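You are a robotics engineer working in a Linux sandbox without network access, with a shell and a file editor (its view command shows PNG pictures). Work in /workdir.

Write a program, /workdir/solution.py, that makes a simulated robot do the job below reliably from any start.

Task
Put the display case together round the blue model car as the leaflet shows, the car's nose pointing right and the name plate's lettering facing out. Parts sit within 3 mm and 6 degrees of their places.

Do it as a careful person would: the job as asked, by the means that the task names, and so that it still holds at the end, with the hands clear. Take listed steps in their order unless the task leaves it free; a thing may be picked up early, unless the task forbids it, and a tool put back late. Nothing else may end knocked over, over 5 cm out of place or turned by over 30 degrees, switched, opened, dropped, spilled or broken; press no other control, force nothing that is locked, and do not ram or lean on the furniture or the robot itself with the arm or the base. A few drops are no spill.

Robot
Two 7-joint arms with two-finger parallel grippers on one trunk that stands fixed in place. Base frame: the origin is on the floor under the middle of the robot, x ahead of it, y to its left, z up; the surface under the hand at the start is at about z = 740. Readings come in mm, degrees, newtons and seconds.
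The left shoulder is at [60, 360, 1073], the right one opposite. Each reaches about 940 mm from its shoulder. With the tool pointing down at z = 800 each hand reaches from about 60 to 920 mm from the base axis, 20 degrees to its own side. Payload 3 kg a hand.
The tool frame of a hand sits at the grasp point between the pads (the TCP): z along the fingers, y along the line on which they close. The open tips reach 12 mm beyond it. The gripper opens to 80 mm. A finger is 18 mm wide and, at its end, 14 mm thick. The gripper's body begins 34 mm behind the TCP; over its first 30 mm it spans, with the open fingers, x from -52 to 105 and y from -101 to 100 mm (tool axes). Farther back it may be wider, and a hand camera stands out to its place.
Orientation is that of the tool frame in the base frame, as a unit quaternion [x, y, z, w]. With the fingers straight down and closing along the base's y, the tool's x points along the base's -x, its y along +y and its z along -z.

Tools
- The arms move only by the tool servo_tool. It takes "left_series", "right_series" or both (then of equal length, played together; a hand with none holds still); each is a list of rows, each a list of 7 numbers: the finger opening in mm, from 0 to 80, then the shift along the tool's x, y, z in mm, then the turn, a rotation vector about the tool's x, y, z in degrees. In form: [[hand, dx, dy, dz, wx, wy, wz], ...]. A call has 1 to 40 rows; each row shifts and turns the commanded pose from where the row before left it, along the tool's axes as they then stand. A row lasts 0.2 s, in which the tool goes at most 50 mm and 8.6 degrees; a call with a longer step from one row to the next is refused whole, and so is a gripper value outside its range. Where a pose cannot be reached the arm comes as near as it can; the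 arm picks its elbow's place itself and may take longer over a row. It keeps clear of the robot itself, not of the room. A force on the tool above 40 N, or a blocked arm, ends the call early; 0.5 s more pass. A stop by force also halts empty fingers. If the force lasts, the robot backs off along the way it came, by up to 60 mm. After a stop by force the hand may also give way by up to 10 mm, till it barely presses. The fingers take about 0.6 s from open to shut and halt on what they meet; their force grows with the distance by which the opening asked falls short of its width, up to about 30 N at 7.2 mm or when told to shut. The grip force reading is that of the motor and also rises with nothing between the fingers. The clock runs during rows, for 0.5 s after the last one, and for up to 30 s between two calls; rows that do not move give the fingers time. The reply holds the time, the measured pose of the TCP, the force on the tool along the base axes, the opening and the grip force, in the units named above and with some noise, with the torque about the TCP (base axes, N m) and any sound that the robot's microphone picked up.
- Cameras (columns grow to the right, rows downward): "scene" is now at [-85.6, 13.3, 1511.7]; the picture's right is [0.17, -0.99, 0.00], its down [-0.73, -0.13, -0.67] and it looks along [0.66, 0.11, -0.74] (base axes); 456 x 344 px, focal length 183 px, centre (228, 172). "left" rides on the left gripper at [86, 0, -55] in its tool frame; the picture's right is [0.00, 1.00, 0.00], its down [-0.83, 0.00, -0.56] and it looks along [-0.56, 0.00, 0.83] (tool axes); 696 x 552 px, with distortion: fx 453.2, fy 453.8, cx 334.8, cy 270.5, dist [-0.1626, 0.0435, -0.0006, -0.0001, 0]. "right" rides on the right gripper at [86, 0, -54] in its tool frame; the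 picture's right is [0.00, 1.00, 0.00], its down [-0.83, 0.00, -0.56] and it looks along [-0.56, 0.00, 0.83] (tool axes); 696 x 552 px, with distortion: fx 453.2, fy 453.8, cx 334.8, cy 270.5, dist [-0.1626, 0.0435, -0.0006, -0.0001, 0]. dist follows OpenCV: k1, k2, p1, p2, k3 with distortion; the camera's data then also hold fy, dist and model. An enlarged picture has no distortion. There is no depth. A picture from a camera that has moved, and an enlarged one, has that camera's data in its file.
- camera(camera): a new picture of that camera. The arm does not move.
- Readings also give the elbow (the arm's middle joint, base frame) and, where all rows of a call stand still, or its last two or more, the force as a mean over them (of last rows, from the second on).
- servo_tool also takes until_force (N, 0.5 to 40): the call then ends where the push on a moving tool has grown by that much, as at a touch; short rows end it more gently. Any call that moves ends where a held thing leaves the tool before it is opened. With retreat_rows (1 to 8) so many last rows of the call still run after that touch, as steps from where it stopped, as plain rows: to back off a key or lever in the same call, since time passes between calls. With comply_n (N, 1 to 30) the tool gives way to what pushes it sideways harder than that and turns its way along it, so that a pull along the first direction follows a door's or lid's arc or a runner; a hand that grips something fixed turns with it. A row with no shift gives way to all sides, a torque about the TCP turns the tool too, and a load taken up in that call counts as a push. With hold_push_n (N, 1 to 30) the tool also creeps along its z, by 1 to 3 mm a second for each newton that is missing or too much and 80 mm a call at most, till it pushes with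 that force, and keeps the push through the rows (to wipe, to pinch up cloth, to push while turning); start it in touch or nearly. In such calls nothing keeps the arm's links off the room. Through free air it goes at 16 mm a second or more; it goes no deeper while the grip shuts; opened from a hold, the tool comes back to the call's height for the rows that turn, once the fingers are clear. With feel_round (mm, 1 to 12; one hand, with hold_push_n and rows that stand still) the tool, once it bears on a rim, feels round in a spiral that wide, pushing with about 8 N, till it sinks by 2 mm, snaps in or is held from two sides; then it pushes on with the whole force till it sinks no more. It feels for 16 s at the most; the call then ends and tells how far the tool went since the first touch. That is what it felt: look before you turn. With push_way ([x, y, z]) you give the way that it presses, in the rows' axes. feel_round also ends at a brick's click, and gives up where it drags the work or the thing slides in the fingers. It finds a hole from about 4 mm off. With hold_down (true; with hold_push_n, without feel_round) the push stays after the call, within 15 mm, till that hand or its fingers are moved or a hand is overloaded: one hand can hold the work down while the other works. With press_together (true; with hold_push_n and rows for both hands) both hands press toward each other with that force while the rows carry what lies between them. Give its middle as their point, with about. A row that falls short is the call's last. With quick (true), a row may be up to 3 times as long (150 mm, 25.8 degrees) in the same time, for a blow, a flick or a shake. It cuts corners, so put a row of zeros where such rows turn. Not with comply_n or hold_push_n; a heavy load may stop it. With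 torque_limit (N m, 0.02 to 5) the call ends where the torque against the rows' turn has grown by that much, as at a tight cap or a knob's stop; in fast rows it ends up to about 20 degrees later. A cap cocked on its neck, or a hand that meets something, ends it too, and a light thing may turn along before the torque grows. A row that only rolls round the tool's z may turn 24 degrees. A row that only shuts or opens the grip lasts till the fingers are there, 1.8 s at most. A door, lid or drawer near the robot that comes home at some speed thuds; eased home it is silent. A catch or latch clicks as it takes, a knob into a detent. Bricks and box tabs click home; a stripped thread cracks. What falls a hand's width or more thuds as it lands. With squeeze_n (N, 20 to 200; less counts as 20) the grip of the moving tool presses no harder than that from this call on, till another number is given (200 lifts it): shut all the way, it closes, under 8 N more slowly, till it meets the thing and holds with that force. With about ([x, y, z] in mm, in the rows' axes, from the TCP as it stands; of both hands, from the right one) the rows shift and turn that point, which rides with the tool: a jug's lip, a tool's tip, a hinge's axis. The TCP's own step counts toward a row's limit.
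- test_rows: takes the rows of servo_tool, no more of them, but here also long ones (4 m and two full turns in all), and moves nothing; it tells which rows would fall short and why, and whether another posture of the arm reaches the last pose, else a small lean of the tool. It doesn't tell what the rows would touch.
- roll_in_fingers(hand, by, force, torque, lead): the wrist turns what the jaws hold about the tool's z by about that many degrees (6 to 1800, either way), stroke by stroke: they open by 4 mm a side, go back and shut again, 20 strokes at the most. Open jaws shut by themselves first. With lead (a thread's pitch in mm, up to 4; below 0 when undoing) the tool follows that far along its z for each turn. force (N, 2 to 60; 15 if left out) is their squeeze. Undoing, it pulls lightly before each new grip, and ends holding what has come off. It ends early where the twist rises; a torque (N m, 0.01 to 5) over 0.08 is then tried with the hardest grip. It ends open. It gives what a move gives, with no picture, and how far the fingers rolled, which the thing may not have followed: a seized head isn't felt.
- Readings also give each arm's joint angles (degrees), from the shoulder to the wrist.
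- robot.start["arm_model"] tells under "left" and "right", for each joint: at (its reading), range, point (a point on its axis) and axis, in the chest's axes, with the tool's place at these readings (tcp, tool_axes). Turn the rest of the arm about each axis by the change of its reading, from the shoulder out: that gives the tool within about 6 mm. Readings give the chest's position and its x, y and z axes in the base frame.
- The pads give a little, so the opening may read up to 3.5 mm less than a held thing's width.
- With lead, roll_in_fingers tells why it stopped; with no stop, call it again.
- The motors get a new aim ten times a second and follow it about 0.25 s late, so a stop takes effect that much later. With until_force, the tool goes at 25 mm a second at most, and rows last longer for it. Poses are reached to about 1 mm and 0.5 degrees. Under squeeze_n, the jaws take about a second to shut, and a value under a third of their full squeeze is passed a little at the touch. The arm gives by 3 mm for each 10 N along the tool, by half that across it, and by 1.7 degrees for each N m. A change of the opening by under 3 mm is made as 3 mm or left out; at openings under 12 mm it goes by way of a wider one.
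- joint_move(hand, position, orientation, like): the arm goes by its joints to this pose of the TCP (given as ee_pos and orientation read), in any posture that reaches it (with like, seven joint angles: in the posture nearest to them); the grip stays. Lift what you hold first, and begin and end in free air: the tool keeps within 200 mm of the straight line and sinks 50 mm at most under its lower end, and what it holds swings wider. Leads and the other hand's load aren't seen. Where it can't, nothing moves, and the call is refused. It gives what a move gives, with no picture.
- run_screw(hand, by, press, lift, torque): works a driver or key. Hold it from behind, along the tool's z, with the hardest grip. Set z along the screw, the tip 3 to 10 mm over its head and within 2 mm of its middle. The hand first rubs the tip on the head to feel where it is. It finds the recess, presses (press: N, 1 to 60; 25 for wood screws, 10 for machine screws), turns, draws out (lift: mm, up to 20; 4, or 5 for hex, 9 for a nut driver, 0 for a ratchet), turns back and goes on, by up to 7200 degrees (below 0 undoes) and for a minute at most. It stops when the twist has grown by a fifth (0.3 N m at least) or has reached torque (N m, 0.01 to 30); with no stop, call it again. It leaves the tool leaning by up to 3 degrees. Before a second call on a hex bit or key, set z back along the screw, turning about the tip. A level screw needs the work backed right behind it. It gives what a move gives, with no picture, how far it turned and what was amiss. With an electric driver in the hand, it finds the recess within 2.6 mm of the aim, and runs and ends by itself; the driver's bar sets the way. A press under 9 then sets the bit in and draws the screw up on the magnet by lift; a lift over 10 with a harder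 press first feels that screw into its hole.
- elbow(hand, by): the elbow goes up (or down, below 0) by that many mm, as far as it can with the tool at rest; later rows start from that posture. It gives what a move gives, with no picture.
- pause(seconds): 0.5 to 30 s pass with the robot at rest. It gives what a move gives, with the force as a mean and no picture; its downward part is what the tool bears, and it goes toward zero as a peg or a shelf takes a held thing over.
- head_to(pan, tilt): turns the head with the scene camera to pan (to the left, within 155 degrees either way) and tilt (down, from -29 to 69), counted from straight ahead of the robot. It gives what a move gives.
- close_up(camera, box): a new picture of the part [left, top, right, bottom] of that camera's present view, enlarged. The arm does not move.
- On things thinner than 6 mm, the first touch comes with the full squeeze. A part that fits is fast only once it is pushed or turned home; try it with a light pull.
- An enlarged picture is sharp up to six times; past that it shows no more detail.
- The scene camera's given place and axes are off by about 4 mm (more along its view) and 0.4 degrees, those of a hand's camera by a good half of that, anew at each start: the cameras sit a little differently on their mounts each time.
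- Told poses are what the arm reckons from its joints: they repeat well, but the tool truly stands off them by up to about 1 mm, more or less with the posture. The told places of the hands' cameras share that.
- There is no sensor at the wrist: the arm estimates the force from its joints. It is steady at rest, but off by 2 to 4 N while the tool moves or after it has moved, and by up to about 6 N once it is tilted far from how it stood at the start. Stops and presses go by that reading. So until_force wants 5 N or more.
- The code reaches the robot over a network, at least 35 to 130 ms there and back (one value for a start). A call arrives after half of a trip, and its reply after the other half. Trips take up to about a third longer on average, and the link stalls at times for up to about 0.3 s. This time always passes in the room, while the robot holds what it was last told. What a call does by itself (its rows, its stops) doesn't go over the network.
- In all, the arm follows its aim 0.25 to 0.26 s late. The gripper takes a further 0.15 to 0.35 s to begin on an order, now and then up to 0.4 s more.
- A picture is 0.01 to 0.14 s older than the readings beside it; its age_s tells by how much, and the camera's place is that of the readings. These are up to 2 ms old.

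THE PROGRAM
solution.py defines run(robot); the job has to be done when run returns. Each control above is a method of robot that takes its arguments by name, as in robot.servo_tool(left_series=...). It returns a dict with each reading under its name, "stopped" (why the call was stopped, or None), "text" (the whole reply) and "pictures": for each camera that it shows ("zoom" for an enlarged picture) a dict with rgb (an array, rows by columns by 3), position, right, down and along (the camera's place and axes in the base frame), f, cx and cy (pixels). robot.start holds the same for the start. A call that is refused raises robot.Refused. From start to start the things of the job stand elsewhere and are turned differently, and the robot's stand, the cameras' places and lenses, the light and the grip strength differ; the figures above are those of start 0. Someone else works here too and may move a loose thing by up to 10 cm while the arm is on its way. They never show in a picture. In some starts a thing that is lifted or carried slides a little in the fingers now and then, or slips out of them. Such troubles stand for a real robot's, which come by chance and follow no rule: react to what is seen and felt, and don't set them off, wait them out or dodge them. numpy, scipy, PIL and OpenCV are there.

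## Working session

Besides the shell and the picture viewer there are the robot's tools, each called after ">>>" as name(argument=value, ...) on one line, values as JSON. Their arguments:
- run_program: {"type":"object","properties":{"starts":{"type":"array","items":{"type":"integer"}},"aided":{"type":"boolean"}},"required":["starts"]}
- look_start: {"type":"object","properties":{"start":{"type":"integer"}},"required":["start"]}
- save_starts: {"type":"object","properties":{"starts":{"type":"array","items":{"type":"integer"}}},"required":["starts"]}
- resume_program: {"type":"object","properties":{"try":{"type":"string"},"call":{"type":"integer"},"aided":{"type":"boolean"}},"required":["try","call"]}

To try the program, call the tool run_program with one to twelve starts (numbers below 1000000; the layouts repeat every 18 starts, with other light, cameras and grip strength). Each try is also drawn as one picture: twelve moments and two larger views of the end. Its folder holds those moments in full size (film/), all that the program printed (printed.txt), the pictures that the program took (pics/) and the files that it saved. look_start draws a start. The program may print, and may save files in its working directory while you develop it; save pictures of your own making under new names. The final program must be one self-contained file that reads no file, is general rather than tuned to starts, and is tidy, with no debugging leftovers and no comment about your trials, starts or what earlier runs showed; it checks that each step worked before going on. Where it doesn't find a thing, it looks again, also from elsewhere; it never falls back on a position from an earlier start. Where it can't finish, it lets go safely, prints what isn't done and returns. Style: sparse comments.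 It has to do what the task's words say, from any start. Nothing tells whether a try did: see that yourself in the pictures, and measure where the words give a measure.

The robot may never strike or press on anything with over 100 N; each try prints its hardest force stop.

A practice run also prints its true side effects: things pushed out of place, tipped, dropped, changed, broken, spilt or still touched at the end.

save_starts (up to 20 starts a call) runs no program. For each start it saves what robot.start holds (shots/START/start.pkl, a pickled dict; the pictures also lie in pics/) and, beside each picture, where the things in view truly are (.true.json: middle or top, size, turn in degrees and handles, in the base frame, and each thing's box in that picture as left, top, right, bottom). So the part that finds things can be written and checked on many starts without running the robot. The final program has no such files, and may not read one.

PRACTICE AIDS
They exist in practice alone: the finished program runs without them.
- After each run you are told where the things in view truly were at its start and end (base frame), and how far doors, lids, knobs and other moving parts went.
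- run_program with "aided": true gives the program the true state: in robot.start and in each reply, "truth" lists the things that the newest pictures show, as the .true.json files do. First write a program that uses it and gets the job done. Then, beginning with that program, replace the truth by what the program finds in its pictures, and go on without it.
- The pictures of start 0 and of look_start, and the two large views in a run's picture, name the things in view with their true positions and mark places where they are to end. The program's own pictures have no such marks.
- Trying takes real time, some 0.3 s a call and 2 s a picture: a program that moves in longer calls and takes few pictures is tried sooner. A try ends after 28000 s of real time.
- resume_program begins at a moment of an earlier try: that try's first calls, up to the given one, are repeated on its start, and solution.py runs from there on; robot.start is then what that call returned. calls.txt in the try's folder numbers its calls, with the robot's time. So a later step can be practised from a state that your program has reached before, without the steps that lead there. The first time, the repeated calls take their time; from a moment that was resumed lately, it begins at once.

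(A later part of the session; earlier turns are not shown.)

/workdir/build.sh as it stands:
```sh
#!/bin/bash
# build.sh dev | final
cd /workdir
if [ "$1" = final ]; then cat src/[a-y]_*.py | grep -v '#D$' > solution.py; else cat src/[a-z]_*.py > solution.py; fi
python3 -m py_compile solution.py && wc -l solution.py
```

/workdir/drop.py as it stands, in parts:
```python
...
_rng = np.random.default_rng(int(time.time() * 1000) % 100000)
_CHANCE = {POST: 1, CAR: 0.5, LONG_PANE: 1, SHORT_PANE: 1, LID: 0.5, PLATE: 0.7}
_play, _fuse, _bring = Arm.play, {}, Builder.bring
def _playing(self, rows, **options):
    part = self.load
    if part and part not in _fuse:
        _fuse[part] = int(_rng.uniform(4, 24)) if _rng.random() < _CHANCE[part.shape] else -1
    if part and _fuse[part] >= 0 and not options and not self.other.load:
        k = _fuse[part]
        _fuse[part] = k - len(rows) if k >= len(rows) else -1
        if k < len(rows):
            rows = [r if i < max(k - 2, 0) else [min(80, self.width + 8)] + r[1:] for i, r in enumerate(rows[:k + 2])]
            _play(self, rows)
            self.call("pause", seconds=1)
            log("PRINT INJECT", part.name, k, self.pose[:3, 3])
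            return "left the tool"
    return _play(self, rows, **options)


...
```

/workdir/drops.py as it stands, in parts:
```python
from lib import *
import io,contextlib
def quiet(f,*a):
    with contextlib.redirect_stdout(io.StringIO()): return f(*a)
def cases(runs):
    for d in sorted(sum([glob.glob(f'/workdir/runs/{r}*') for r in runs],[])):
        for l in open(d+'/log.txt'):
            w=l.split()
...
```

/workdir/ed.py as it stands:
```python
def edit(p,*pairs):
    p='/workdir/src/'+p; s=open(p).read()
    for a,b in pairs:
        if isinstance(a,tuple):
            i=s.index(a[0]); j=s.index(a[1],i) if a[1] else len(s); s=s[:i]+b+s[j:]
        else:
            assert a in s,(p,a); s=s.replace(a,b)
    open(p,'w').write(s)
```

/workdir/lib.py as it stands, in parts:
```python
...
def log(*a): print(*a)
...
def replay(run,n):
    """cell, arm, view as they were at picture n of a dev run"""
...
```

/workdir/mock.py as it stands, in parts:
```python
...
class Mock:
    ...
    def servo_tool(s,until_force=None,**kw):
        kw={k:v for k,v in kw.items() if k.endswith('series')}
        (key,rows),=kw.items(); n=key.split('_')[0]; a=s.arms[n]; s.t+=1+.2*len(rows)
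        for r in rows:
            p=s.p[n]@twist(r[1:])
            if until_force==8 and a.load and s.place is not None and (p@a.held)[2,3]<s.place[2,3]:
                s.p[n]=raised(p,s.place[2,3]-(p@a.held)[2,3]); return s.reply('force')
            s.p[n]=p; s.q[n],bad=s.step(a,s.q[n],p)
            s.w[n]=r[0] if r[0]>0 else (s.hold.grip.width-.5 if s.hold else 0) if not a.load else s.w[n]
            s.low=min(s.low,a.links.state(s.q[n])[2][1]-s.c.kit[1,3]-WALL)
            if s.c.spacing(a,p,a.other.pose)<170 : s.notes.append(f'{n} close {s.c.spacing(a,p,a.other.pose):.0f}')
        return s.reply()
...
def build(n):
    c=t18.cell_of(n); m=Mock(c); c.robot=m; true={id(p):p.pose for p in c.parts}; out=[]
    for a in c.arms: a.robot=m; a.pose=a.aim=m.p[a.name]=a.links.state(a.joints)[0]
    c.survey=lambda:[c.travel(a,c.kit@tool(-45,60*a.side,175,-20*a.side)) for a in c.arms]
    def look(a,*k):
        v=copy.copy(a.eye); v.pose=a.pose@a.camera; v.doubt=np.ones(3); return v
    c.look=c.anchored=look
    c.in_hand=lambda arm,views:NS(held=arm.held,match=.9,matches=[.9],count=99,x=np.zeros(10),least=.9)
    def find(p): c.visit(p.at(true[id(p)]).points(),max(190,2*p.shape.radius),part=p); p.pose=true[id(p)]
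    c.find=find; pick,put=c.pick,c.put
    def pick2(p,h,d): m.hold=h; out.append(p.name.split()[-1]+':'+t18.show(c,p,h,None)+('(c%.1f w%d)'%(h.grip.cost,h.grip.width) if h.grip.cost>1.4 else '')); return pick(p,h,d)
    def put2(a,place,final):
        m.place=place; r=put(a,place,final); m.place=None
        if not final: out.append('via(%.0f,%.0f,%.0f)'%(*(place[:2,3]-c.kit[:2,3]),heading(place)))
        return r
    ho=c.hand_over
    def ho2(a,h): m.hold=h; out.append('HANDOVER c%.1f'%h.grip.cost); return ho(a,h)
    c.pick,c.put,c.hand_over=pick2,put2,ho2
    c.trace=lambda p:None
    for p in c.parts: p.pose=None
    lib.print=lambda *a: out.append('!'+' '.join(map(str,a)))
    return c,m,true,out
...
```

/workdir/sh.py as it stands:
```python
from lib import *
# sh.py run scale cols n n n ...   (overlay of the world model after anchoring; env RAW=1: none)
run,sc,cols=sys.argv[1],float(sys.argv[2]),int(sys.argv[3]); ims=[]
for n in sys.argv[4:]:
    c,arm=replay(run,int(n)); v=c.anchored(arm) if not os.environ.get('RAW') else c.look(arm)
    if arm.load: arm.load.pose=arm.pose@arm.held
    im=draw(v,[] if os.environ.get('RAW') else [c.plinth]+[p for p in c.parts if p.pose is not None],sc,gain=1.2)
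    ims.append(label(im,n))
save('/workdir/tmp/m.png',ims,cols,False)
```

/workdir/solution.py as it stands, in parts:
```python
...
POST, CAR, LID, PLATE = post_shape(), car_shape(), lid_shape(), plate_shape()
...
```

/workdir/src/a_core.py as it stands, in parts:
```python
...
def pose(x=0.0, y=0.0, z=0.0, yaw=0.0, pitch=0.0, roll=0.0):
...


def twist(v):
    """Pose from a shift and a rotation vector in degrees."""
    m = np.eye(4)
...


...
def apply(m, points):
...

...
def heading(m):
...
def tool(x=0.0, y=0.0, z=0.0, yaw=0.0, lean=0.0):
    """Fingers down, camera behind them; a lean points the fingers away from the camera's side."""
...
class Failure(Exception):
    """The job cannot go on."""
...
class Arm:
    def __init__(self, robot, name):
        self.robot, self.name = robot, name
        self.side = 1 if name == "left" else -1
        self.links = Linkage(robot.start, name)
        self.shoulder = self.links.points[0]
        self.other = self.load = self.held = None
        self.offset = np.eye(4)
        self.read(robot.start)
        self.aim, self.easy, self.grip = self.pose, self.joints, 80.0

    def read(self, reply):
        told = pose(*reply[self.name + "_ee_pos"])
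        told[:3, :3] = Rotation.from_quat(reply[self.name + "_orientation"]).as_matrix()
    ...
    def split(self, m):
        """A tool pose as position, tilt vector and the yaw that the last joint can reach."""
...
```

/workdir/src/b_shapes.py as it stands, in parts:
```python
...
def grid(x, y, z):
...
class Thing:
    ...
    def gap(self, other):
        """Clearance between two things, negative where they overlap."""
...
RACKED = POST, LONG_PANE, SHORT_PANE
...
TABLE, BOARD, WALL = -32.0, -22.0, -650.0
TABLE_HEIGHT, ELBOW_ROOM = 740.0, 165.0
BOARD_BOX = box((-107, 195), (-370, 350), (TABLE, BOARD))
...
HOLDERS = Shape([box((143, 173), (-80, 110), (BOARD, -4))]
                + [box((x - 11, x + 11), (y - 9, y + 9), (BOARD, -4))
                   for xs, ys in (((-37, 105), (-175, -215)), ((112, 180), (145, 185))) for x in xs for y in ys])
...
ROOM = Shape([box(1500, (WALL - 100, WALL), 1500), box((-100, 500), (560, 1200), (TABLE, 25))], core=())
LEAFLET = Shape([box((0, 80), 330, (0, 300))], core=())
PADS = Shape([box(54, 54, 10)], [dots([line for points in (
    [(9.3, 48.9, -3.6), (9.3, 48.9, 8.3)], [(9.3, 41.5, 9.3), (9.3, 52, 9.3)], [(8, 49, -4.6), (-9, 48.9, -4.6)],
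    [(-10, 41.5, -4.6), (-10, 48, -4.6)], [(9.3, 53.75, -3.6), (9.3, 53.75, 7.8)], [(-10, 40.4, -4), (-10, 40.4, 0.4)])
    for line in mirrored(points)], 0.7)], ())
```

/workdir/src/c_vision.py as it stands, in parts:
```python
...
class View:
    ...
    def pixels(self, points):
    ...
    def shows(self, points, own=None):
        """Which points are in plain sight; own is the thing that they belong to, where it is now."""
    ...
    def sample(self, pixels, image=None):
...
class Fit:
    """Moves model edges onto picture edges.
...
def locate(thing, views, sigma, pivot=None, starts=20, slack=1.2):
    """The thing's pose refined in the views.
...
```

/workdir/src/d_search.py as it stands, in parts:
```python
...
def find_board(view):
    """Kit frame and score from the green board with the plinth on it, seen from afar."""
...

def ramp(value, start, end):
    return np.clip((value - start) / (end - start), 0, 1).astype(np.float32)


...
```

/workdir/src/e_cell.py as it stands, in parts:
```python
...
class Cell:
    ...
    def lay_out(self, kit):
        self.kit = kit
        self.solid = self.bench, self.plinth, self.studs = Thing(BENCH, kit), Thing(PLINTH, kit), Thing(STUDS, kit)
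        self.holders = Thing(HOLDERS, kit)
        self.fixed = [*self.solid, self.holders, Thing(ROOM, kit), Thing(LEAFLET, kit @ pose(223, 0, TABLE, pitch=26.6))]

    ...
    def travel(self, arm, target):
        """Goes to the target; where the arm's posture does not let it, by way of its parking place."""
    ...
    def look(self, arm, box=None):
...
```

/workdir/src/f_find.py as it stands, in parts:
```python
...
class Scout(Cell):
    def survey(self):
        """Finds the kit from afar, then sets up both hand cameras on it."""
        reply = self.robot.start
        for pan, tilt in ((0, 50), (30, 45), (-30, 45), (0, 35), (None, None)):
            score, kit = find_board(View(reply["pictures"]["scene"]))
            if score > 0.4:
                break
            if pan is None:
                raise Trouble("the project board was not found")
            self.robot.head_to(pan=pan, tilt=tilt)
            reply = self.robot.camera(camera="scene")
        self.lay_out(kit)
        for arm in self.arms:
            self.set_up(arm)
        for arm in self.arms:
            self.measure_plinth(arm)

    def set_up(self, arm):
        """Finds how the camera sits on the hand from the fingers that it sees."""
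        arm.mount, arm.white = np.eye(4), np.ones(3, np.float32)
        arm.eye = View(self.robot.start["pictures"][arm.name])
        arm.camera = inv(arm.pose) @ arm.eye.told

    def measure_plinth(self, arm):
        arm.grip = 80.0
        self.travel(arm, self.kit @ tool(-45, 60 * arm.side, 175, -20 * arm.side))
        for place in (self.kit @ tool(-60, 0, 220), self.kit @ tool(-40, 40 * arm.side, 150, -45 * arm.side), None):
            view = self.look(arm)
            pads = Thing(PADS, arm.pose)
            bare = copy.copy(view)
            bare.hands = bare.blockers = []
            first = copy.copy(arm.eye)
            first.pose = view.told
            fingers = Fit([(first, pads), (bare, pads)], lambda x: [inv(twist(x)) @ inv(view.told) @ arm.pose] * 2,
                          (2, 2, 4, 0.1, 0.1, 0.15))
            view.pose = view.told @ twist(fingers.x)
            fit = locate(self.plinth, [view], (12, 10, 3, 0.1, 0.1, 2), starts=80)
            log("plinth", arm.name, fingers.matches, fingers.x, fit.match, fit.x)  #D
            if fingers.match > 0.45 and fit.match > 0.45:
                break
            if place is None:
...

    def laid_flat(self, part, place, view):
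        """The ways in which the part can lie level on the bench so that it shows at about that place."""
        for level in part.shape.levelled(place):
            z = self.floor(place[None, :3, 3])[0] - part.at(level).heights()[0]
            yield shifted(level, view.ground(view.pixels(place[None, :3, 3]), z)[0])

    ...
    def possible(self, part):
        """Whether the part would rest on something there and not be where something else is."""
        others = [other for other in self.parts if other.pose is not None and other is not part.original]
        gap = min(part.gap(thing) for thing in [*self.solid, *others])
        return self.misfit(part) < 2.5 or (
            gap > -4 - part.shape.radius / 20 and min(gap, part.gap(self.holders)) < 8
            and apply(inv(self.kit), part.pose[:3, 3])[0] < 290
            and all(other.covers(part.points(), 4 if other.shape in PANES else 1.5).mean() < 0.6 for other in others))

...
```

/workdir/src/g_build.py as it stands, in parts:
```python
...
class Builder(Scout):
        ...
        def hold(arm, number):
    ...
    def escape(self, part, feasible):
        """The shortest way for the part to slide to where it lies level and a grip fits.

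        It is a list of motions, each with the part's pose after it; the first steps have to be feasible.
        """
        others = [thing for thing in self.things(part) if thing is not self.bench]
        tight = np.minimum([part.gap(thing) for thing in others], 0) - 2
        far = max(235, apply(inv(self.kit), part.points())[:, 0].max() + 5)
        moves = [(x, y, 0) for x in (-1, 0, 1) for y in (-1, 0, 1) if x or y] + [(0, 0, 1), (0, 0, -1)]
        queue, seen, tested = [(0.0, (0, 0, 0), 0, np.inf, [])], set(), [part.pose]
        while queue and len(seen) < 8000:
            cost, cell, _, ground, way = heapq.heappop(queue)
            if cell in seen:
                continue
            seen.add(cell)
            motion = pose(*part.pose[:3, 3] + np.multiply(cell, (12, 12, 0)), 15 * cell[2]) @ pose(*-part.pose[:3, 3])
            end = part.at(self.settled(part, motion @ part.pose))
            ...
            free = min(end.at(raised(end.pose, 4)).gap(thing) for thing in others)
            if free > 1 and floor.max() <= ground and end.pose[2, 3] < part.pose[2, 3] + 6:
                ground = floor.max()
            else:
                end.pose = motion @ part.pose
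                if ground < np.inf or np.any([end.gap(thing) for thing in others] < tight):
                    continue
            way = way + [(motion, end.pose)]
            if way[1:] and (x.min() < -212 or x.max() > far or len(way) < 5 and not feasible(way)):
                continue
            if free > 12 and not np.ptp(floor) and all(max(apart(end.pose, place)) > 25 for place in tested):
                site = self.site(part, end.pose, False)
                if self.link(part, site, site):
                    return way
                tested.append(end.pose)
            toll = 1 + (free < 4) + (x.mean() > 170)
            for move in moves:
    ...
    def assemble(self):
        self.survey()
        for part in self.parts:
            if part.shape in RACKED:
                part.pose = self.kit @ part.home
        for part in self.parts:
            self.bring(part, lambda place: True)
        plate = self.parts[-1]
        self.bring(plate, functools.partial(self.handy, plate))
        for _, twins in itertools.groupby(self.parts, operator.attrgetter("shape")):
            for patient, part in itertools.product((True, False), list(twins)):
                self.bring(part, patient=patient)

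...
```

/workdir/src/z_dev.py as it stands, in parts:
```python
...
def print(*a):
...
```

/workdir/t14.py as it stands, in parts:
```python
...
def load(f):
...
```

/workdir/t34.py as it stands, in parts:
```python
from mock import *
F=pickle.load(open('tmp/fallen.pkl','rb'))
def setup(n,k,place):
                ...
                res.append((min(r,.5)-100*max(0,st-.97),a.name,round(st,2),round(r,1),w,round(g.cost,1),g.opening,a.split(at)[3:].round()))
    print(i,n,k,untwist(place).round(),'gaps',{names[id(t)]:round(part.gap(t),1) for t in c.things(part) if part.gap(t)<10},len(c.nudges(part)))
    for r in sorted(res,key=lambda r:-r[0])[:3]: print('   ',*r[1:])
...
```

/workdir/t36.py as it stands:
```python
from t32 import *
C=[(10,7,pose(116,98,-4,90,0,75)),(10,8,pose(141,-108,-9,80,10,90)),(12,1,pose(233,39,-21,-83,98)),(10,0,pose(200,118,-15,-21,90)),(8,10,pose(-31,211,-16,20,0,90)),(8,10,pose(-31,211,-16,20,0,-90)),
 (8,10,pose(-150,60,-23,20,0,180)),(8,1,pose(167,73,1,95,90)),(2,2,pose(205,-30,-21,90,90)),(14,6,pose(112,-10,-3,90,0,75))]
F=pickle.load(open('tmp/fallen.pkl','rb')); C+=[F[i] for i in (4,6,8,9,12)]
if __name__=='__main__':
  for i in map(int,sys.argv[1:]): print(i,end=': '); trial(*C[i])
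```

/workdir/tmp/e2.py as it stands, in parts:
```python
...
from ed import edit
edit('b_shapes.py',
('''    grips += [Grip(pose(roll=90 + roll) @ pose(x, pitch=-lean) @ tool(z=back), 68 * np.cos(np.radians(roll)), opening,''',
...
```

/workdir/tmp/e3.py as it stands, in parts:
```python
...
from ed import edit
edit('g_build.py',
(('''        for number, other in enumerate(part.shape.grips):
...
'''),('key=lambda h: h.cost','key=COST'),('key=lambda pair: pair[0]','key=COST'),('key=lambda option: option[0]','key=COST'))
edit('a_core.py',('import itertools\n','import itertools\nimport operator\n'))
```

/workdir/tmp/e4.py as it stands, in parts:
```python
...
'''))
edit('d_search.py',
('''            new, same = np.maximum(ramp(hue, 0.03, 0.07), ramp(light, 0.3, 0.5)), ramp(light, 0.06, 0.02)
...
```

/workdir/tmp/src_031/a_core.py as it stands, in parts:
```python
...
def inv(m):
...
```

```bash
cd /workdir; python3 - <<'EOF'
s=open('mock.py').read()
s=s.replace("s.w[n]=r[0] if r[0]>0 else","s.w[n]=r[0] if r[0]>0 and not (s.hold and s.hold.grip.sink and abs(r[0]-s.hold.grip.width+9)<.01) else")
open('mock.py','w').write(s)
from lib import *
c,a=replay('034_start12',78); P=[(12,3,inv(c.kit)@c.parts[1].pose)]
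c,a=replay('033_start10',38); P+=[(10,3,inv(c.kit)@c.parts[0].pose)]
P+=[(2,3,pose(205,-30,-15,10,90)),(7,3,pose(174,125,-15,0,90))]
pickle.dump(P,open('tmp/behind.pkl','wb'))
EOF
sed -i "s#F=pickle.load(open('tmp/fallen.pkl','rb'))#F=pickle.load(open(os.environ.get('F','tmp/fallen.pkl'),'rb'))#" t34.py
sed -i "s/,len(c.nudges(part)))/,len(list(c.presses(part))))/; s/round(part.gap(t),1)/float(round(part.gap(t),1))/" t34.py
F=tmp/behind.pkl python3 t34.py 0 1 2 3;  RAW=1 python3 sh.py 034_start12 0.75 3 35 36 1
```

```text
0 12 3 [233.  39. -21. -21.  97.  25.] gaps {'bench': -2.4, 'leaflet': -33.5} 17
    left 0.94 -6.0 leaflet 2.4 26 [  21.  -31.    0. -153.]
    right 0.93 -6.0 leaflet 2.4 26 [ 21. -31.   0. 207.]
    left 0.94 -6.0 leaflet 4.3 20 [  21.  -31.    0. -153.]
1 10 3 [200. 118. -16.  11.  89. -11.] gaps {'bench': -1.0, 'holders': 3.7, 'leaflet': -14.4, 'short pane': 8.9} 1
    left 0.98 -7.0 short pane 3.9 26 [  0.  -0.   0. -13.]
    left 0.98 -7.0 short pane 5.8 20 [  0.  -0.   0. -13.]
    left 0.97 -10.5 leaflet 6.2 20 [ -3. -12.  -0. -13.]
2 2 3 [205. -30. -15.  -8.  90.   8.] gaps {'bench': -0.0, 'holders': -12.1, 'leaflet': -18.8} 2
    left 0.99 1.6 bench 2.9 26 [   5.  -30.    0. -170.]
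    left 0.99 1.8 bench 4.8 20 [   5.  -30.    0. -170.]
    left 0.99 0.3 bench 4.5 20 [   5.  -30.    0. -170.]
3 7 3 [174. 125. -15.   0.  90.   0.] gaps {'bench': -0.0, 'holders': 4.0, 'leaflet': 9.4} 0
    left 0.85 -10.6 leaflet 3.4 26 [ 0. 15.  0.  0.]
    left 0.85 -10.6 leaflet 5.3 20 [ 0. 15.  0.  0.]
    left 0.85 -11.9 leaflet 3.2 26 [ 0. 15.  0. -0.]
```

View /workdir/tmp/m.png

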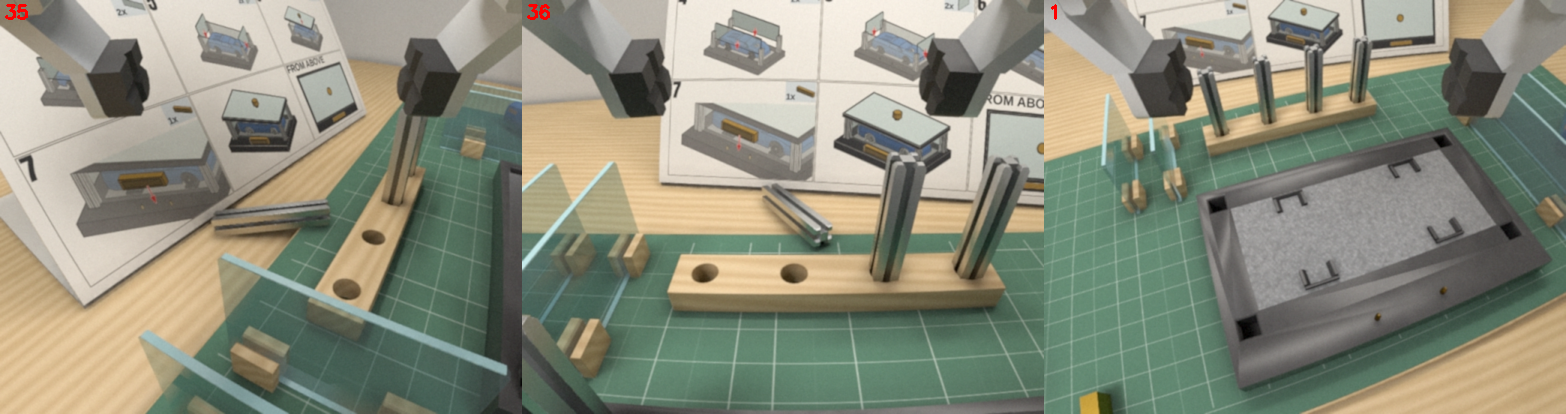

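```bash
cd /workdir; cat > tmp/e1.py <<'EOF'
from ed import edit
edit('d_search.py',('''def ramp(value''','''def find_leaflet(views, kit):
    """The line along which the leaflet stands on the table, as a pose in the kit frame, or None."""
    cells = grid(np.arange(200, 340, 2), np.arange(-250, 251, 5), (TABLE,))
    points, wood = apply(kit, cells), np.zeros(len(cells))
    for view in views:
        red, _, blue = np.log(view.sample(view.pixels(points)[None])[0] / view.white + 8).T
        wood += view.shows(points) * (2 * ramp(red - blue, 0.15, 0.35) - 1)

    def score(line):
        behind = apply(inv(line), cells)[:, 0]
        return (wood * np.sign(-behind) * (abs(behind) < 16)).sum()

    line = max((pose(x, 0, TABLE, yaw) for x in range(220, 320, 2) for yaw in range(-16, 17)), key=score)
    return line if score(line) > 250 else None


def ramp(value'''))
EOF
PYTHONPATH=. python3 tmp/e1.py
cat > t37.py <<'EOF'
from drops import *
for d in sorted(glob.glob('runs/03[1-4]*')+glob.glob('runs/029*')):
    run=d.split('/')[1]; vs=[]; T=None; c3,_=replay(run,3)
    whites={replay(run,n)[1].name:replay(run,n)[1].white for n in range(3,40) if os.path.exists(f'{d}/v{n:03d}.pkl')}
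    mounts={replay(run,n)[1].name:replay(run,n)[1].mount for n in range(3,40) if os.path.exists(f'{d}/v{n:03d}.pkl')}
    for n in range(1,40):
        if not os.path.exists(f'{d}/v{n:03d}.pkl'): break
        c,a=replay(run,n); T=T or next((t for t in c.d['truth'] or [] if 'leaflet' in t['name']),None)
        if n<3:
            a.white,a.mount=whites[a.name],mounts[a.name]
            for p in c.parts:
                if p.shape in RACKED: p.pose=c3.kit@p.home
            vs.append(c.look(a))
    l=find_leaflet(vs,c3.kit)
    if T:
        m=inv(c3.kit)@pose(*T['centre'],T['yaw']+90)@pose(-96.5); t=(m[0,3]+m[1,3]*np.tan(np.radians(heading(m))),heading(m))
    print(run,None if l is None else (l[0,3],round(heading(l))),np.round(t) if T else None,end=' | ')
EOF
python3 t37.py | sed 's/np.float64//g'
```

```text
029_start1 ((274.0), 3) [268.   3.] | 029_start16 ((274.0), 3) [268.   3.] | 029_start4 ((286.0), -3) [280.  -3.] | 029_start6 ((258.0), 2) [251.   2.] | 029_start7 ((268.0), -10) [261. -11.] | 029_start9 ((284.0), 7) [277.   7.] | 031_start2 ((260.0), 3) [254.   4.] | 031_start4 ((286.0), -3) [280.  -3.] | 031_start5 ((256.0), -3) [249.  -3.] | 031_start6 ((258.0), 2) [251.   2.] | 031_start7 ((268.0), -10) [261. -11.] | 031_start9 ((284.0), 7) [277.   7.] | 032_start0 ((274.0), 9) [266.   9.] | 032_start2 ((260.0), 3) [254.   4.] | 032_start3 ((276.0), -6) [272.  -6.] | 032_start6 ((258.0), 2) [251.   2.] | 032_start7 ((268.0), -10) [261. -11.] | 032_start9 ((284.0), 7) [277.   7.] | 033_start10 ((262.0), 6) [256.   5.] | 033_start3 ((276.0), -6) [272.  -6.] | 033_start4 ((286.0), -3) [280.  -3.] | 033_start8 ((260.0), -3) [253.  -4.] | 034_start10 ((262.0), 6) [256.   5.] | 034_start12 ((282.0), -7) [273.  -6.] | 034_start8 ((260.0), -3) [253.  -4.] | 
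```

```bash
cd /workdir; cat > tmp/e1.py <<'EOF'
from ed import edit
edit('f_find.py',(('    def survey(self):','    def laid_flat'),'''    def survey(self):
        """Finds the kit from afar, then from close by with both hand cameras."""
        self.lay_out(self.find_kit())
        views = [self.measure_plinth(arm) for arm in self.arms]
        for part in self.parts:
            if part.shape in RACKED:
                part.pose = self.kit @ part.home
        foot = find_leaflet(views, self.kit)
        if foot is not None:
            self.leaflet.pose = self.kit @ foot @ pose(-8, pitch=LEAFLET_SLANT)

    def find_kit(self):
        score, kit = find_board(View(self.robot.start["pictures"]["scene"]))
        for pan, tilt in ((0, 50), (30, 45), (-30, 45), (0, 35)):
            if score < 0.4:
                self.robot.head_to(pan=pan, tilt=tilt)
                score, kit = find_board(View(self.robot.camera(camera="scene")["pictures"]["scene"]))
        if score < 0.4:
            raise Failure("the project board was not found")
        return kit

    def measure_plinth(self, arm):
        """Finds how the camera sits on the hand, by the fingers that it sees, and where the plinth is."""
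        for x, y, z, yaw in ((-45, 60, 175, -20), (-60, 0, 220, 0), (-40, 40, 150, -45)):
            self.travel(arm, self.kit @ tool(x, y * arm.side, z, yaw * arm.side))
            view = self.look(arm)
            bare, first, pads = copy.copy(view), copy.copy(arm.eye), Thing(PADS, arm.pose)
            bare.hands, bare.blockers, first.pose = [], [], view.told
            fingers = Fit([(first, pads), (bare, pads)], lambda v: [inv(view.told @ twist(v)) @ arm.pose] * 2,
                          (2, 2, 4, 0.1, 0.1, 0.15))
            view.pose = view.told @ twist(fingers.x)
            fit = locate(self.plinth, [view], (12, 10, 3, 0.1, 0.1, 2), starts=80)
            log("plinth", arm.name, fingers.matches, fingers.x, fit.match, fit.x)  #D
            if fingers.match > 0.45 and fit.match > 0.45:
                break
        else:
            raise Failure("the plinth was not found")
        felt = apply(fit.pose, grid(np.linspace(-5, 25, 6), np.linspace(-90, 90, 30), (0,)))
        colour = np.median(view.sample(view.pixels(felt)[None])[0], 0)
        arm.mount, arm.camera = twist(fingers.x), inv(arm.pose) @ view.pose
        arm.white = view.white = colour / colour[1]
        share = 1 if arm is self.arms[0] else 0.5
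        self.lay_out(self.kit @ pose(*fit.x[:3] * share, fit.x[5] * share))
        return view

'''))
edit('a_core.py',('''        self.aim, self.easy, self.grip = self.pose, self.joints, 80.0
''','''        self.aim, self.easy, self.grip = self.pose, self.joints, 80.0
        self.eye, self.white = View(robot.start["pictures"][name]), np.ones(3, np.float32)
        self.camera, self.mount = inv(self.pose) @ self.eye.told, np.eye(4)
'''))
edit('e_cell.py',('''        self.holders = Thing(HOLDERS, kit)
        self.fixed = [*self.solid, self.holders, Thing(ROOM, kit), Thing(LEAFLET, kit @ pose(223, 0, TABLE, pitch=26.6))]''',
'''        self.holders, self.leaflet = Thing(HOLDERS, kit), Thing(LEAFLET, kit @ pose(223, 0, TABLE, pitch=LEAFLET_SLANT))
        self.fixed = [*self.solid, self.holders, Thing(ROOM, kit), self.leaflet]'''))
edit('b_shapes.py',('TABLE_HEIGHT, ELBOW_ROOM = 740.0, 165.0','TABLE_HEIGHT, ELBOW_ROOM, LEAFLET_SLANT = 740.0, 165.0, 26.6'))
edit('g_build.py',('''        for part in self.parts:
            if part.shape in RACKED:
                part.pose = self.kit @ part.home
''',''),('''        far = max(235, apply(inv(self.kit), part.points())[:, 0].max() + 5)
''',''),('x.min() < -212 or x.max() > far or len(way)','x.min() < -212 or len(way)'))
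edit('f_find.py',('''            and apply(inv(self.kit), part.pose[:3, 3])[0] < 290
''','''            and part.gap(self.leaflet) > -15
'''))
s=open('/workdir/mock.py').read()
s=s.replace("    c.survey=lambda:[c.travel(a,c.kit@tool(-45,60*a.side,175,-20*a.side)) for a in c.arms]\n","""    def survey():
        for a in c.arms: c.travel(a,c.kit@tool(-45,60*a.side,175,-20*a.side))
        for p in c.parts:
            if p.shape in RACKED: p.pose=c.kit@p.home
        c.leaflet.pose=c.kit@pose({12:274,7:260}.get(n,254),0,TABLE,pitch=26.6)
    c.survey=survey
""")
open('/workdir/mock.py','w').write(s)
s=open('/workdir/t36.py').read()
s=s.replace("for i in (4,6,8,9,12)]","for i in (4,6,8,9,12)]+pickle.load(open('tmp/behind.pkl','rb'))[:3]")
open('/workdir/t36.py','w').write(s)
EOF
PYTHONPATH=. python3 tmp/e1.py; grep -n "set_up" *.py | head -3
(timeout 570 python3 t36.py 0 15 16 12 14 > tmp/a0.txt 2>&1 & timeout 570 python3 t36.py 1 17 9 13 11 > tmp/a1.txt 2>&1; wait); cat tmp/a0.txt tmp/a1.txt | cut -c1-260
```

```text
solution.py:1180:            self.set_up(arm)
solution.py:1184:    def set_up(self, arm):
t18.py:6:    for a in c.arms: c.set_up(a)
0: Traceback (most recent call last):
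  File "/workdir/t36.py", line 6, in <module>
    for i in map(int,sys.argv[1:]): print(i,end=': '); trial(*C[i])
                                                       ~~~~~^^^^^^^
  File "/workdir/t32.py", line 4, in trial
    t0=time.time(); c,m,true,out=build(n); c.survey()
                                 ~~~~~^^^
  File "/workdir/mock.py", line 55, in build
    c=t18.cell_of(n); m=Mock(c); c.robot=m; true={id(p):p.pose for p in c.parts}; out=[]
  File "/workdir/t18.py", line 6, in cell_of
    for a in c.arms: c.set_up(a)
                     ^^^^^^^^
AttributeError: 'Builder' object has no attribute 'set_up'
1: Traceback (most recent call last):
  File "/workdir/t36.py", line 6, in <module>
    for i in map(int,sys.argv[1:]): print(i,end=': '); trial(*C[i])
                                                       ~~~~~^^^^^^^
  File "/workdir/t32.py", line 4, in trial
    t0=time.time(); c,m,true,out=build(n); c.survey()
                                 ~~~~~^^^
  File "/workdir/mock.py", line 55, in build
    c=t18.cell_of(n); m=Mock(c); c.robot=m; true={id(p):p.pose for p in c.parts}; out=[]
  File "/workdir/t18.py", line 6, in cell_of
    for a in c.arms: c.set_up(a)
                     ^^^^^^^^
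AttributeError: 'Builder' object has no attribute 'set_up'
```

```bash
cd /workdir; sed -i '/c.set_up(a)/d' t18.py
(timeout 570 python3 t36.py 0 15 16 12 14 > tmp/a0.txt 2>&1 & timeout 570 python3 t36.py 1 17 9 13 11 > tmp/a1.txt 2>&1; wait); cat tmp/a0.txt tmp/a1.txt | cut -c1-260
```

```text
0: 10 7 [116.  98.  -4.] tilt 75 False cpu 10 pane:L0 NUDGE(44,194) pane:L-90(c4.0 w68) HANDOVER c1.7 !the short pane slipped from the fingers pane:L-90(c4.0 w68) HANDOVER c1.7 !the short pane slipped from the fingers pane:L-90(c4.0 w68) HANDOVER c1.7 !the sho
15: 12 3 [233.  39. -21.] tilt 82 True cpu 1 post:R28/23(c2.9 w14)
16: 10 3 [200. 118. -16.] tilt 90 False cpu 1 STOP no way to take hold of the corner post
12: 3 5 [ 61. -54.  24.] tilt 52 False cpu 12 pane:R-0 pane:R40/39(c7.7 w68) HANDOVER c0.0 !the long pane slipped from the fingers pane:R40/39(c7.7 w68) HANDOVER c0.0 !the long pane slipped from the fingers pane:R40/39(c7.7 w68) HANDOVER c0.0 !the long pane sl
14: 7 0 [174. 125. -14.] tilt 89 True cpu 25 post:L-90 post:L-90 post:L-0 NUDGE(210,125) post:L-0(c3.7 w14) HANDOVER c1.0
1: 10 8 [ 141. -108.   -9.] tilt 90 False cpu 8 pane:R80/15(c5.7 w68) HANDOVER c0.7 !the short pane slipped from the fingers pane:R80/15(c5.7 w68) HANDOVER c0.7 !the short pane slipped from the fingers pane:R80/15(c5.7 w68) HANDOVER c0.7 !the short pane slippe
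17: 2 3 [205. -30. -15.] tilt 90 False cpu 21 NUDGE(205,-30) NUDGE(205,-42) NUDGE(193,-66) STOP no way to take hold of the corner post
9: 14 6 [112. -10.  -3.] tilt 75 False cpu 15 NUDGE(112,-70) pane:R90/25(c7.7 w68) HANDOVER c0.0 !the long pane slipped from the fingers pane:R90/25(c7.7 w68) HANDOVER c0.0 !the long pane slipped from the fingers pane:R90/25(c7.7 w68) HANDOVER c0.0 !the long p
13: 3 6 [-122.  -15.  -17.] tilt 78 False cpu 16 NUDGE(-158,-63) pane:L-89(c7.0 w68) HANDOVER c1.7 !the long pane slipped from the fingers pane:L-89(c7.0 w68) HANDOVER c1.7 !the long pane slipped from the fingers pane:L-89(c7.0 w68) HANDOVER c1.7 !the long pan
11: 2 2 [ 133. -124.  -15.] tilt 90 True cpu 24 post:L0/22 NUDGE(133,-100) NUDGE(133,-148) NUDGE(133,-124) NUDGE(121,-88) post:L108/40(c5.3 w14) via(-160,-280,-153) post:L-90/30(c2.9 w14)
```

```bash
cd /workdir; python3 - <<'EOF'
s=open('mock.py').read()
s=s.replace("s.w[n]=r[0] if r[0]>0 and not (","s.w[n]=s.w[n] if a.load else r[0] if r[0]>0 and not (")
open('mock.py','w').write(s)
s=open('drop.py').read()
s=s.replace("_CHANCE = {POST: 1, CAR: 0.5, LONG_PANE: 1, SHORT_PANE: 1, LID: 0.5, PLATE: 0.7}","_CHANCE = {POST: 0, CAR: 0, LONG_PANE: 1, SHORT_PANE: 1, LID: 0, PLATE: 0}").replace("uniform(4, 24)","uniform(18, 27)")
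open('drop.py','w').write(s)
EOF
(timeout 570 python3 t36.py 0 12 > tmp/a0.txt 2>&1 & timeout 570 python3 t36.py 1 9 13 > tmp/a1.txt 2>&1; wait); cat tmp/a0.txt tmp/a1.txt | cut -c1-200; ./build.sh dev; cat drop.py >> solution.py
```

```text
0: 10 7 [116.  98.  -4.] tilt 75 True cpu 5 pane:L0 NUDGE(44,194) pane:L-90(c4.0 w68) HANDOVER c1.7
12: 3 5 [ 61. -54.  24.] tilt 52 True cpu 3 pane:R-0 pane:R40/39(c7.7 w68) HANDOVER c0.0
1: 10 8 [ 141. -108.   -9.] tilt 90 True cpu 2 pane:R80/15(c5.7 w68) HANDOVER c0.7
9: 14 6 [112. -10.  -3.] tilt 75 True cpu 4 NUDGE(112,-70) pane:R90/25(c7.7 w68) HANDOVER c0.0
13: 3 6 [-122.  -15.  -17.] tilt 78 True cpu 7 NUDGE(-158,-63) pane:L-89(c7.0 w68) HANDOVER c1.7
1933 solution.py
```

>>> run_program(starts=[3,7,13], aided=true)

```text
start 3: the program ran to its end; ended at 811 s after 552 calls; force stops 0; side effects: none; picture: runs/035_start3/film.png
truly, at the start (base frame, mm): slotted corner post middle [765.0, 105.0, 793.0], turned -90.0 degrees; slotted corner post middle [765.0, 55.0, 793.0], turned -90.0 degrees; slotted corner post middle [765.0, 5.0, 793.0], turned -90.0 degrees; slotted corner post middle [765.0, -45.0, 793.0], turned -90.0 degrees; blue model car middle [696.0, -341.0, 769.0], turned -100.0 degrees; long clear pane middle [640.0, -160.0, 784.0], turned 0.0 degrees; long clear pane middle [640.0, -200.0, 784.0], turned 0.0 degrees; short clear pane middle [752.0, 200.0, 784.0], turned 0.0 degrees; short clear pane middle [752.0, 160.0, 784.0], turned 0.0 degrees; clear case lid middle [606.0, 366.0, 765.0], turned -19.0 degrees; name plate middle [590.0, 183.0, 759.0], turned 0.0 degrees; case plinth middle [607.0, 15.0, 765.0], turned -90.0 degrees; display case project board middle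 [660.0, 5.0, 754.0], turned -90.0 degrees
truly, at the end (base frame, mm): slotted corner post middle [671.0, 125.0, 797.0], turned 0.0 degrees; slotted corner post middle [563.0, 125.0, 797.0], turned 0.0 degrees; slotted corner post middle [563.0, -95.0, 797.0], turned -90.0 degrees; slotted corner post middle [671.0, -95.0, 797.0], turned -180.0 degrees; blue model car middle [618.0, 15.0, 796.0], turned -90.0 degrees; long clear pane middle [711.0, -30.0, 766.0], turned 97.0 degrees; long clear pane middle [563.0, 16.0, 806.0], turned 90.0 degrees; short clear pane middle [617.0, 125.0, 806.0], turned 0.0 degrees; short clear pane middle [618.0, -95.0, 806.0], turned 0.0 degrees; clear case lid middle [617.0, 15.0, 849.0], turned -90.0 degrees; name plate middle [539.0, 15.0, 781.0], turned -90.0 degrees
the long pane slipped from the fingers
the long pane slipped from the fingers
FAILURE no way to take hold of the long pane
Not done: long pane

start 7: the program ran to its end; ended at 732 s after 484 calls; force stops 0; side effects: none; picture: runs/035_start7/film.png
truly, at the start (base frame, mm): slotted corner post middle [615.0, 205.0, 793.0], turned -90.0 degrees; slotted corner post middle [615.0, 155.0, 793.0], turned -90.0 degrees; slotted corner post middle [615.0, 105.0, 793.0], turned -90.0 degrees; slotted corner post middle [615.0, 55.0, 793.0], turned -90.0 degrees; blue model car middle [471.0, -256.0, 769.0], turned 47.0 degrees; long clear pane middle [490.0, -60.0, 784.0], turned 0.0 degrees; long clear pane middle [490.0, -100.0, 784.0], turned 0.0 degrees; short clear pane middle [602.0, 300.0, 784.0], turned 0.0 degrees; short clear pane middle [602.0, 260.0, 784.0], turned 0.0 degrees; clear case lid middle [486.0, 481.0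, 765.0], turned 144.0 degrees; name plate middle [440.0, 283.0, 759.0], turned 0.0 degrees; case plinth middle [457.0, 115.0, 765.0], turned -90.0 degrees; display case project board middle [510.0, 105.0, 754.0], turned -90.0 degrees; display case leaflet middle [826.0, 168.0, 873.0], turned -101.0 degrees
truly, at the end (base frame, mm): slotted corner post middle [521.0, 225.0, 797.0], turned 0.0 degrees; slotted corner post middle [413.0, 225.0, 797.0], turned 0.0 degrees; slotted corner post middle [413.0, 4.0, 797.0], turned -90.0 degrees; slotted corner post middle [521.0, 5.0, 797.0], turned -90.0 degrees; blue model car middle [467.0, 114.0, 796.0], turned -90.0 degrees; long clear pane middle [521.0, 115.0, 806.0], turned 90.0 degrees; long clear pane middle [419.0, 117.0, 805.0], turned 83.0 degrees; short clear pane middle [467.0, 225.0, 806.0], turned 0.0 degrees; short clear pane middle [467.0, 4.0, 806.0], turned 1.0 degrees; clear case lid middle [467.0, 114.0, 849.0], turned 90.0 degrees; name plate middle [389.0, 115.0, 781.0], turned -90.0 degrees; folded blue t-shirt middle [610.0, 803.0, 771.0], turned -89.0 degrees; folded blue t-shirt middle [613.0, 807.0, 750.0], turned -91.0 degrees
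the name plate is not where it was
the car did not go home
the long pane slipped from the fingers
FAILURE no way to take hold of the long pane
Not done: long pane

start 13: the program ran to its end; ended at 980 s after 646 calls; force stops 1, the hardest at 40 N; side effects: none; picture: runs/035_start13/film.png
truly, at the start (base frame, mm): slotted corner post middle [765.0, 155.0, 793.0], turned -90.0 degrees; slotted corner post middle [765.0, 105.0, 793.0], turned -90.0 degrees; slotted corner post middle [765.0, 55.0, 793.0], turned -90.0 degrees; slotted corner post middle [765.0, 5.0, 793.0], turned -90.0 degrees; blue model car middle [620.0, -302.0, 770.0], turned -165.0 degrees; long clear pane middle [640.0, -110.0, 784.0], turned 0.0 degrees; long clear pane middle [640.0, -150.0, 784.0], turned 0.0 degrees; short clear pane middle [752.0, 250.0, 784.0], turned 0.0 degrees; short clear pane middle [752.0, 210.0, 784.0], turned 0.0 degrees; clear case lid middle [688.0, 402.0, 766.0], turned 2.0 degrees; name plate middle [519.0, 229.0, 759.0], turned 171.0 degrees; case plinth middle [607.0, 65.0, 765.0], turned -90.0 degrees; display case project board middle [660.0, 55.0, 754.0], turned -90.0 degrees
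truly, at the end (base frame, mm): slotted corner post middle [563.0, 175.0, 797.0], turned 0.0 degrees; slotted corner post middle [563.0, -45.0, 797.0], turned -90.0 degrees; slotted corner post middle [671.0, -45.0, 797.0], turned 0.0 degrees; blue model car middle [617.0, 66.0, 796.0], turned -90.0 degrees; long clear pane middle [712.0, 10.0, 764.0], turned 90.0 degrees; long clear pane middle [563.0, 65.0, 806.0], turned 90.0 degrees; short clear pane middle [617.0, 174.0, 806.0], turned 0.0 degrees; short clear pane middle [617.0, -46.0, 806.0], turned 0.0 degrees; clear case lid middle [617.0, 65.0, 849.0], turned -90.0 degrees; name plate middle [539.0, 65.0, 781.0], turned -90.0 degrees
the long pane slipped from the fingers
the long pane slipped from the fingers
FAILURE no way to take hold of the long pane
the right arm was stopped: stopped in row 8 (right hand): the arm was blocked (forearm on something outside); the commanded pose is now the measured one
the short pane slipped from the fingers
Not done: long pane
```

```bash
cd /workdir; python3 ev.py 035 120 | head -100
```

```text
== 035_start3 [' 811 #142 END elbow -423.20 cpu 75.81']
  321 #62 INJECT long pane 20 [670.2 16.4 928.5]
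  344 #67 FOUND long pane [103. -45. -6.] tilt 71 true 108 err [0.1 0.6 0.1]
  376 #72 INJECT long pane 19 [561.9 16.2 927.6]
  405 #77 FOUND long pane [-117. -22. -22.] tilt 77 true 102 err [0.3 0. 1.1]
  405 #77 FAILURE no way to take hold of the long pane
  405 #77 nudge long pane left [489.29 -5.97 763.38 0. -0. 0. 0. ] [441.29 -65.97 763.38 0. -0. 0. 0. ]
  435 #80 nudged [-1.21 -0.33 9.8 0.11 -0.46 -0.11] [3.3 2. 7.1]
  474 #85 FOUND long pane [-156. -73. -30.] tilt 90 true 90 err [-0.2 0.5 0.8]
  474 #85 nudge long pane left [450.8 -57.47 755.05 0. -0. 0. 0. ] [438.8 -81.47 755.05 0. -0. 0. 0. ]
  494 #85 nudged [-1.9 -0.73 0.1 -0. 0.11 -0.34] [1. 0.5 4.4]
  534 #90 FOUND long pane [-165. -97. -30.] tilt 90 true 90 err [-0.1 0.8 0.9]
  534 #90 plan long pane left 1.11 6.00
  561 #95 touch [-0.21 0.9 1.02 -0.06 0.09 0.02]
  571 #95 meeting left [ 565.45 18.45 970.04 -25. -0. -0. -172. ] [474.55 -18.45 973.7 65. -0. 0. 0. ] [ 8.6 14.3 22.8 121
  601 #102 inspect long pane 100 [0.81 0.72 0.89 0.64] [-2.25 -0.93 -5.18 -0.08 0.29 -0.17] [0.29 0.42 0.86] SLID
  766 #135 plan name plate left 0.64 4.10
  811 #142 Not done: long pane
== 035_start7 [' 732 #126 END elbow -372.10 cpu 59.14']
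  69 #12 the name plate is not where it was
  368 #67 down True 3.21 [-1.04 0.48 3.21 0.31 0.01 -0.1 ] [ 0. -0.4 0.5]
  370 #67 the car did not go home
  484 #85 INJECT long pane 19 [412.5 115.5 927.9]
  521 #91 FOUND long pane [-14. 4. 1.] tilt 90 true 17 err [ 21.7 -0. -31.1]
  521 #91 FAILURE no way to take hold of the long pane
  677 #119 plan name plate left 2.33 4.10
  732 #126 Not done: long pane
== 035_start13 [' 980 #163 END elbow -485.00 cpu 100.88']
  284 #57 INJECT long pane 20 [671.5 65.3 926.6]
  306 #62 FOUND long pane [105. -55. -8.] tilt 69 true 111 err [ 0.7 0. -0.3]
  339 #67 INJECT long pane 19 [563.4 64.9 927.6]
  364 #72 FOUND long pane [-129. 5. -23.] tilt 80 true 99 err [-0.3 0.1 0.7]
  364 #72 FAILURE no way to take hold of the long pane
  364 #72 nudge long pane left [478.74 70.07 762. 0. -0. 0. -0. ] [442.74 46.07 762. 0. -0. 0. 0. ]
  402 #75 nudged [ 0.24 -0.07 8.1 -0. 0.23 -0.34] [1. 1.7 3.3]
  438 #80 FOUND long pane [-143. -3. -30.] tilt 90 true 90 err [1.2 0.1 1. ]
  438 #80 nudge long pane left [464.15 62.08 755.28 0. -0. 0. 0. ] [440.15 50.08 755.28 0. -0. 0. 0. ]
  456 #80 nudged [-0.45 0.92 0.2 -0.34 -0.34 -0.23] [3.4 2. 6.3]
  496 #85 FOUND long pane [-166. -14. -30.] tilt 90 true 90 err [0.2 0.3 1. ]
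  496 #85 plan long pane right 1.10 6.00
  520 #90 !! servo_tool right stopped in row 11 (right hand): the force on the tool passed its limit at 40 N (the readings
  520 #90 touch [-0.76 -0.21 0.39 0.07 0.13 0.35]
  533 #90 meeting right [553.11 -33.33 984.96 31.8 -36.43 0. 158.35] [486.89 33.33 958.87 -47.45 9.33 0. -38.35] [ -9.7 14
  554 #93 !! servo_tool right stopped in row 8 (right hand): the arm was blocked (forearm on something outside); the comma
  554 #93 the right arm was stopped: stopped in row 8 (right hand): the arm was blocked (forearm on something outside); th
  559 #93 !! servo_tool left None ['the right forearm leant on something, up to 17 N'] [563.4 65.6 927.6] [ 51.2 17.6 -21.
  561 #93 short right [ 477.6 -133.7 1049. 25.54 -28.96 0. 126.49] [ 466.48 -100.4 1097.51 17.32 -10. 0. 60. ] [ 59.3 -23.
  615 #103 INJECT short pane 15 [617.6 -44.8 926.9]
  643 #108 FOUND short pane [ -6. -184. -8.] tilt 69 true 69 err [ 0.9 -0.4 0.3]
  692 #118 nudge short pane left [ 600.91 -119.44 777.62 0. -0. 0. 60. ] [ 636.91 -131.44 777.62 0. -0. 0. 60. ]
  721 #121 nudged [-0.59 1.27 13.7 -0.1 -0.06 -0. ] [ 1.8 -0.4 1.1]
  753 #126 FOUND short pane [ 10. -185. -20.] tilt 90 true 90 err [0.5 0.2 1.3]
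  753 #126 nudge short pane right [ 617.49 -119.82 765.59 0. -0. 0. 60. ] [ 641.49 -131.82 765.59 0. -0. 0. 60. ]
  767 #126 nudged [ 0.33 0.6 0. -0.11 0.2 -0. ] [-3.5 -0.4 5.4]
  802 #131 FOUND short pane [ 30. -195. -20.] tilt 90 true 90 err [ 0.4 -0.6 1.2]
  802 #131 plan short pane right 1.42 4.00
  824 #136 grip 67.00 [-0.48 -0.46 2.72 -0.03 -0.03 0.12]
  833 #136 meeting right [496.99 -13.6 954.91 65. -0. 0. 22. ] [ 543.01 13.6 988.92 -25. 0. 0. -180. ] [-14.3 13.3 41.8 13
  868 #143 inspect short pane 247 [0.56 0.8 0.89 0.79] [-3.01 -0.4 -3.17 0.06 1.63 -0.06] [0.26 0.01 0.09] SLID
  932 #156 plan name plate left 0.88 4.10
  980 #163 Not done: long pane
```

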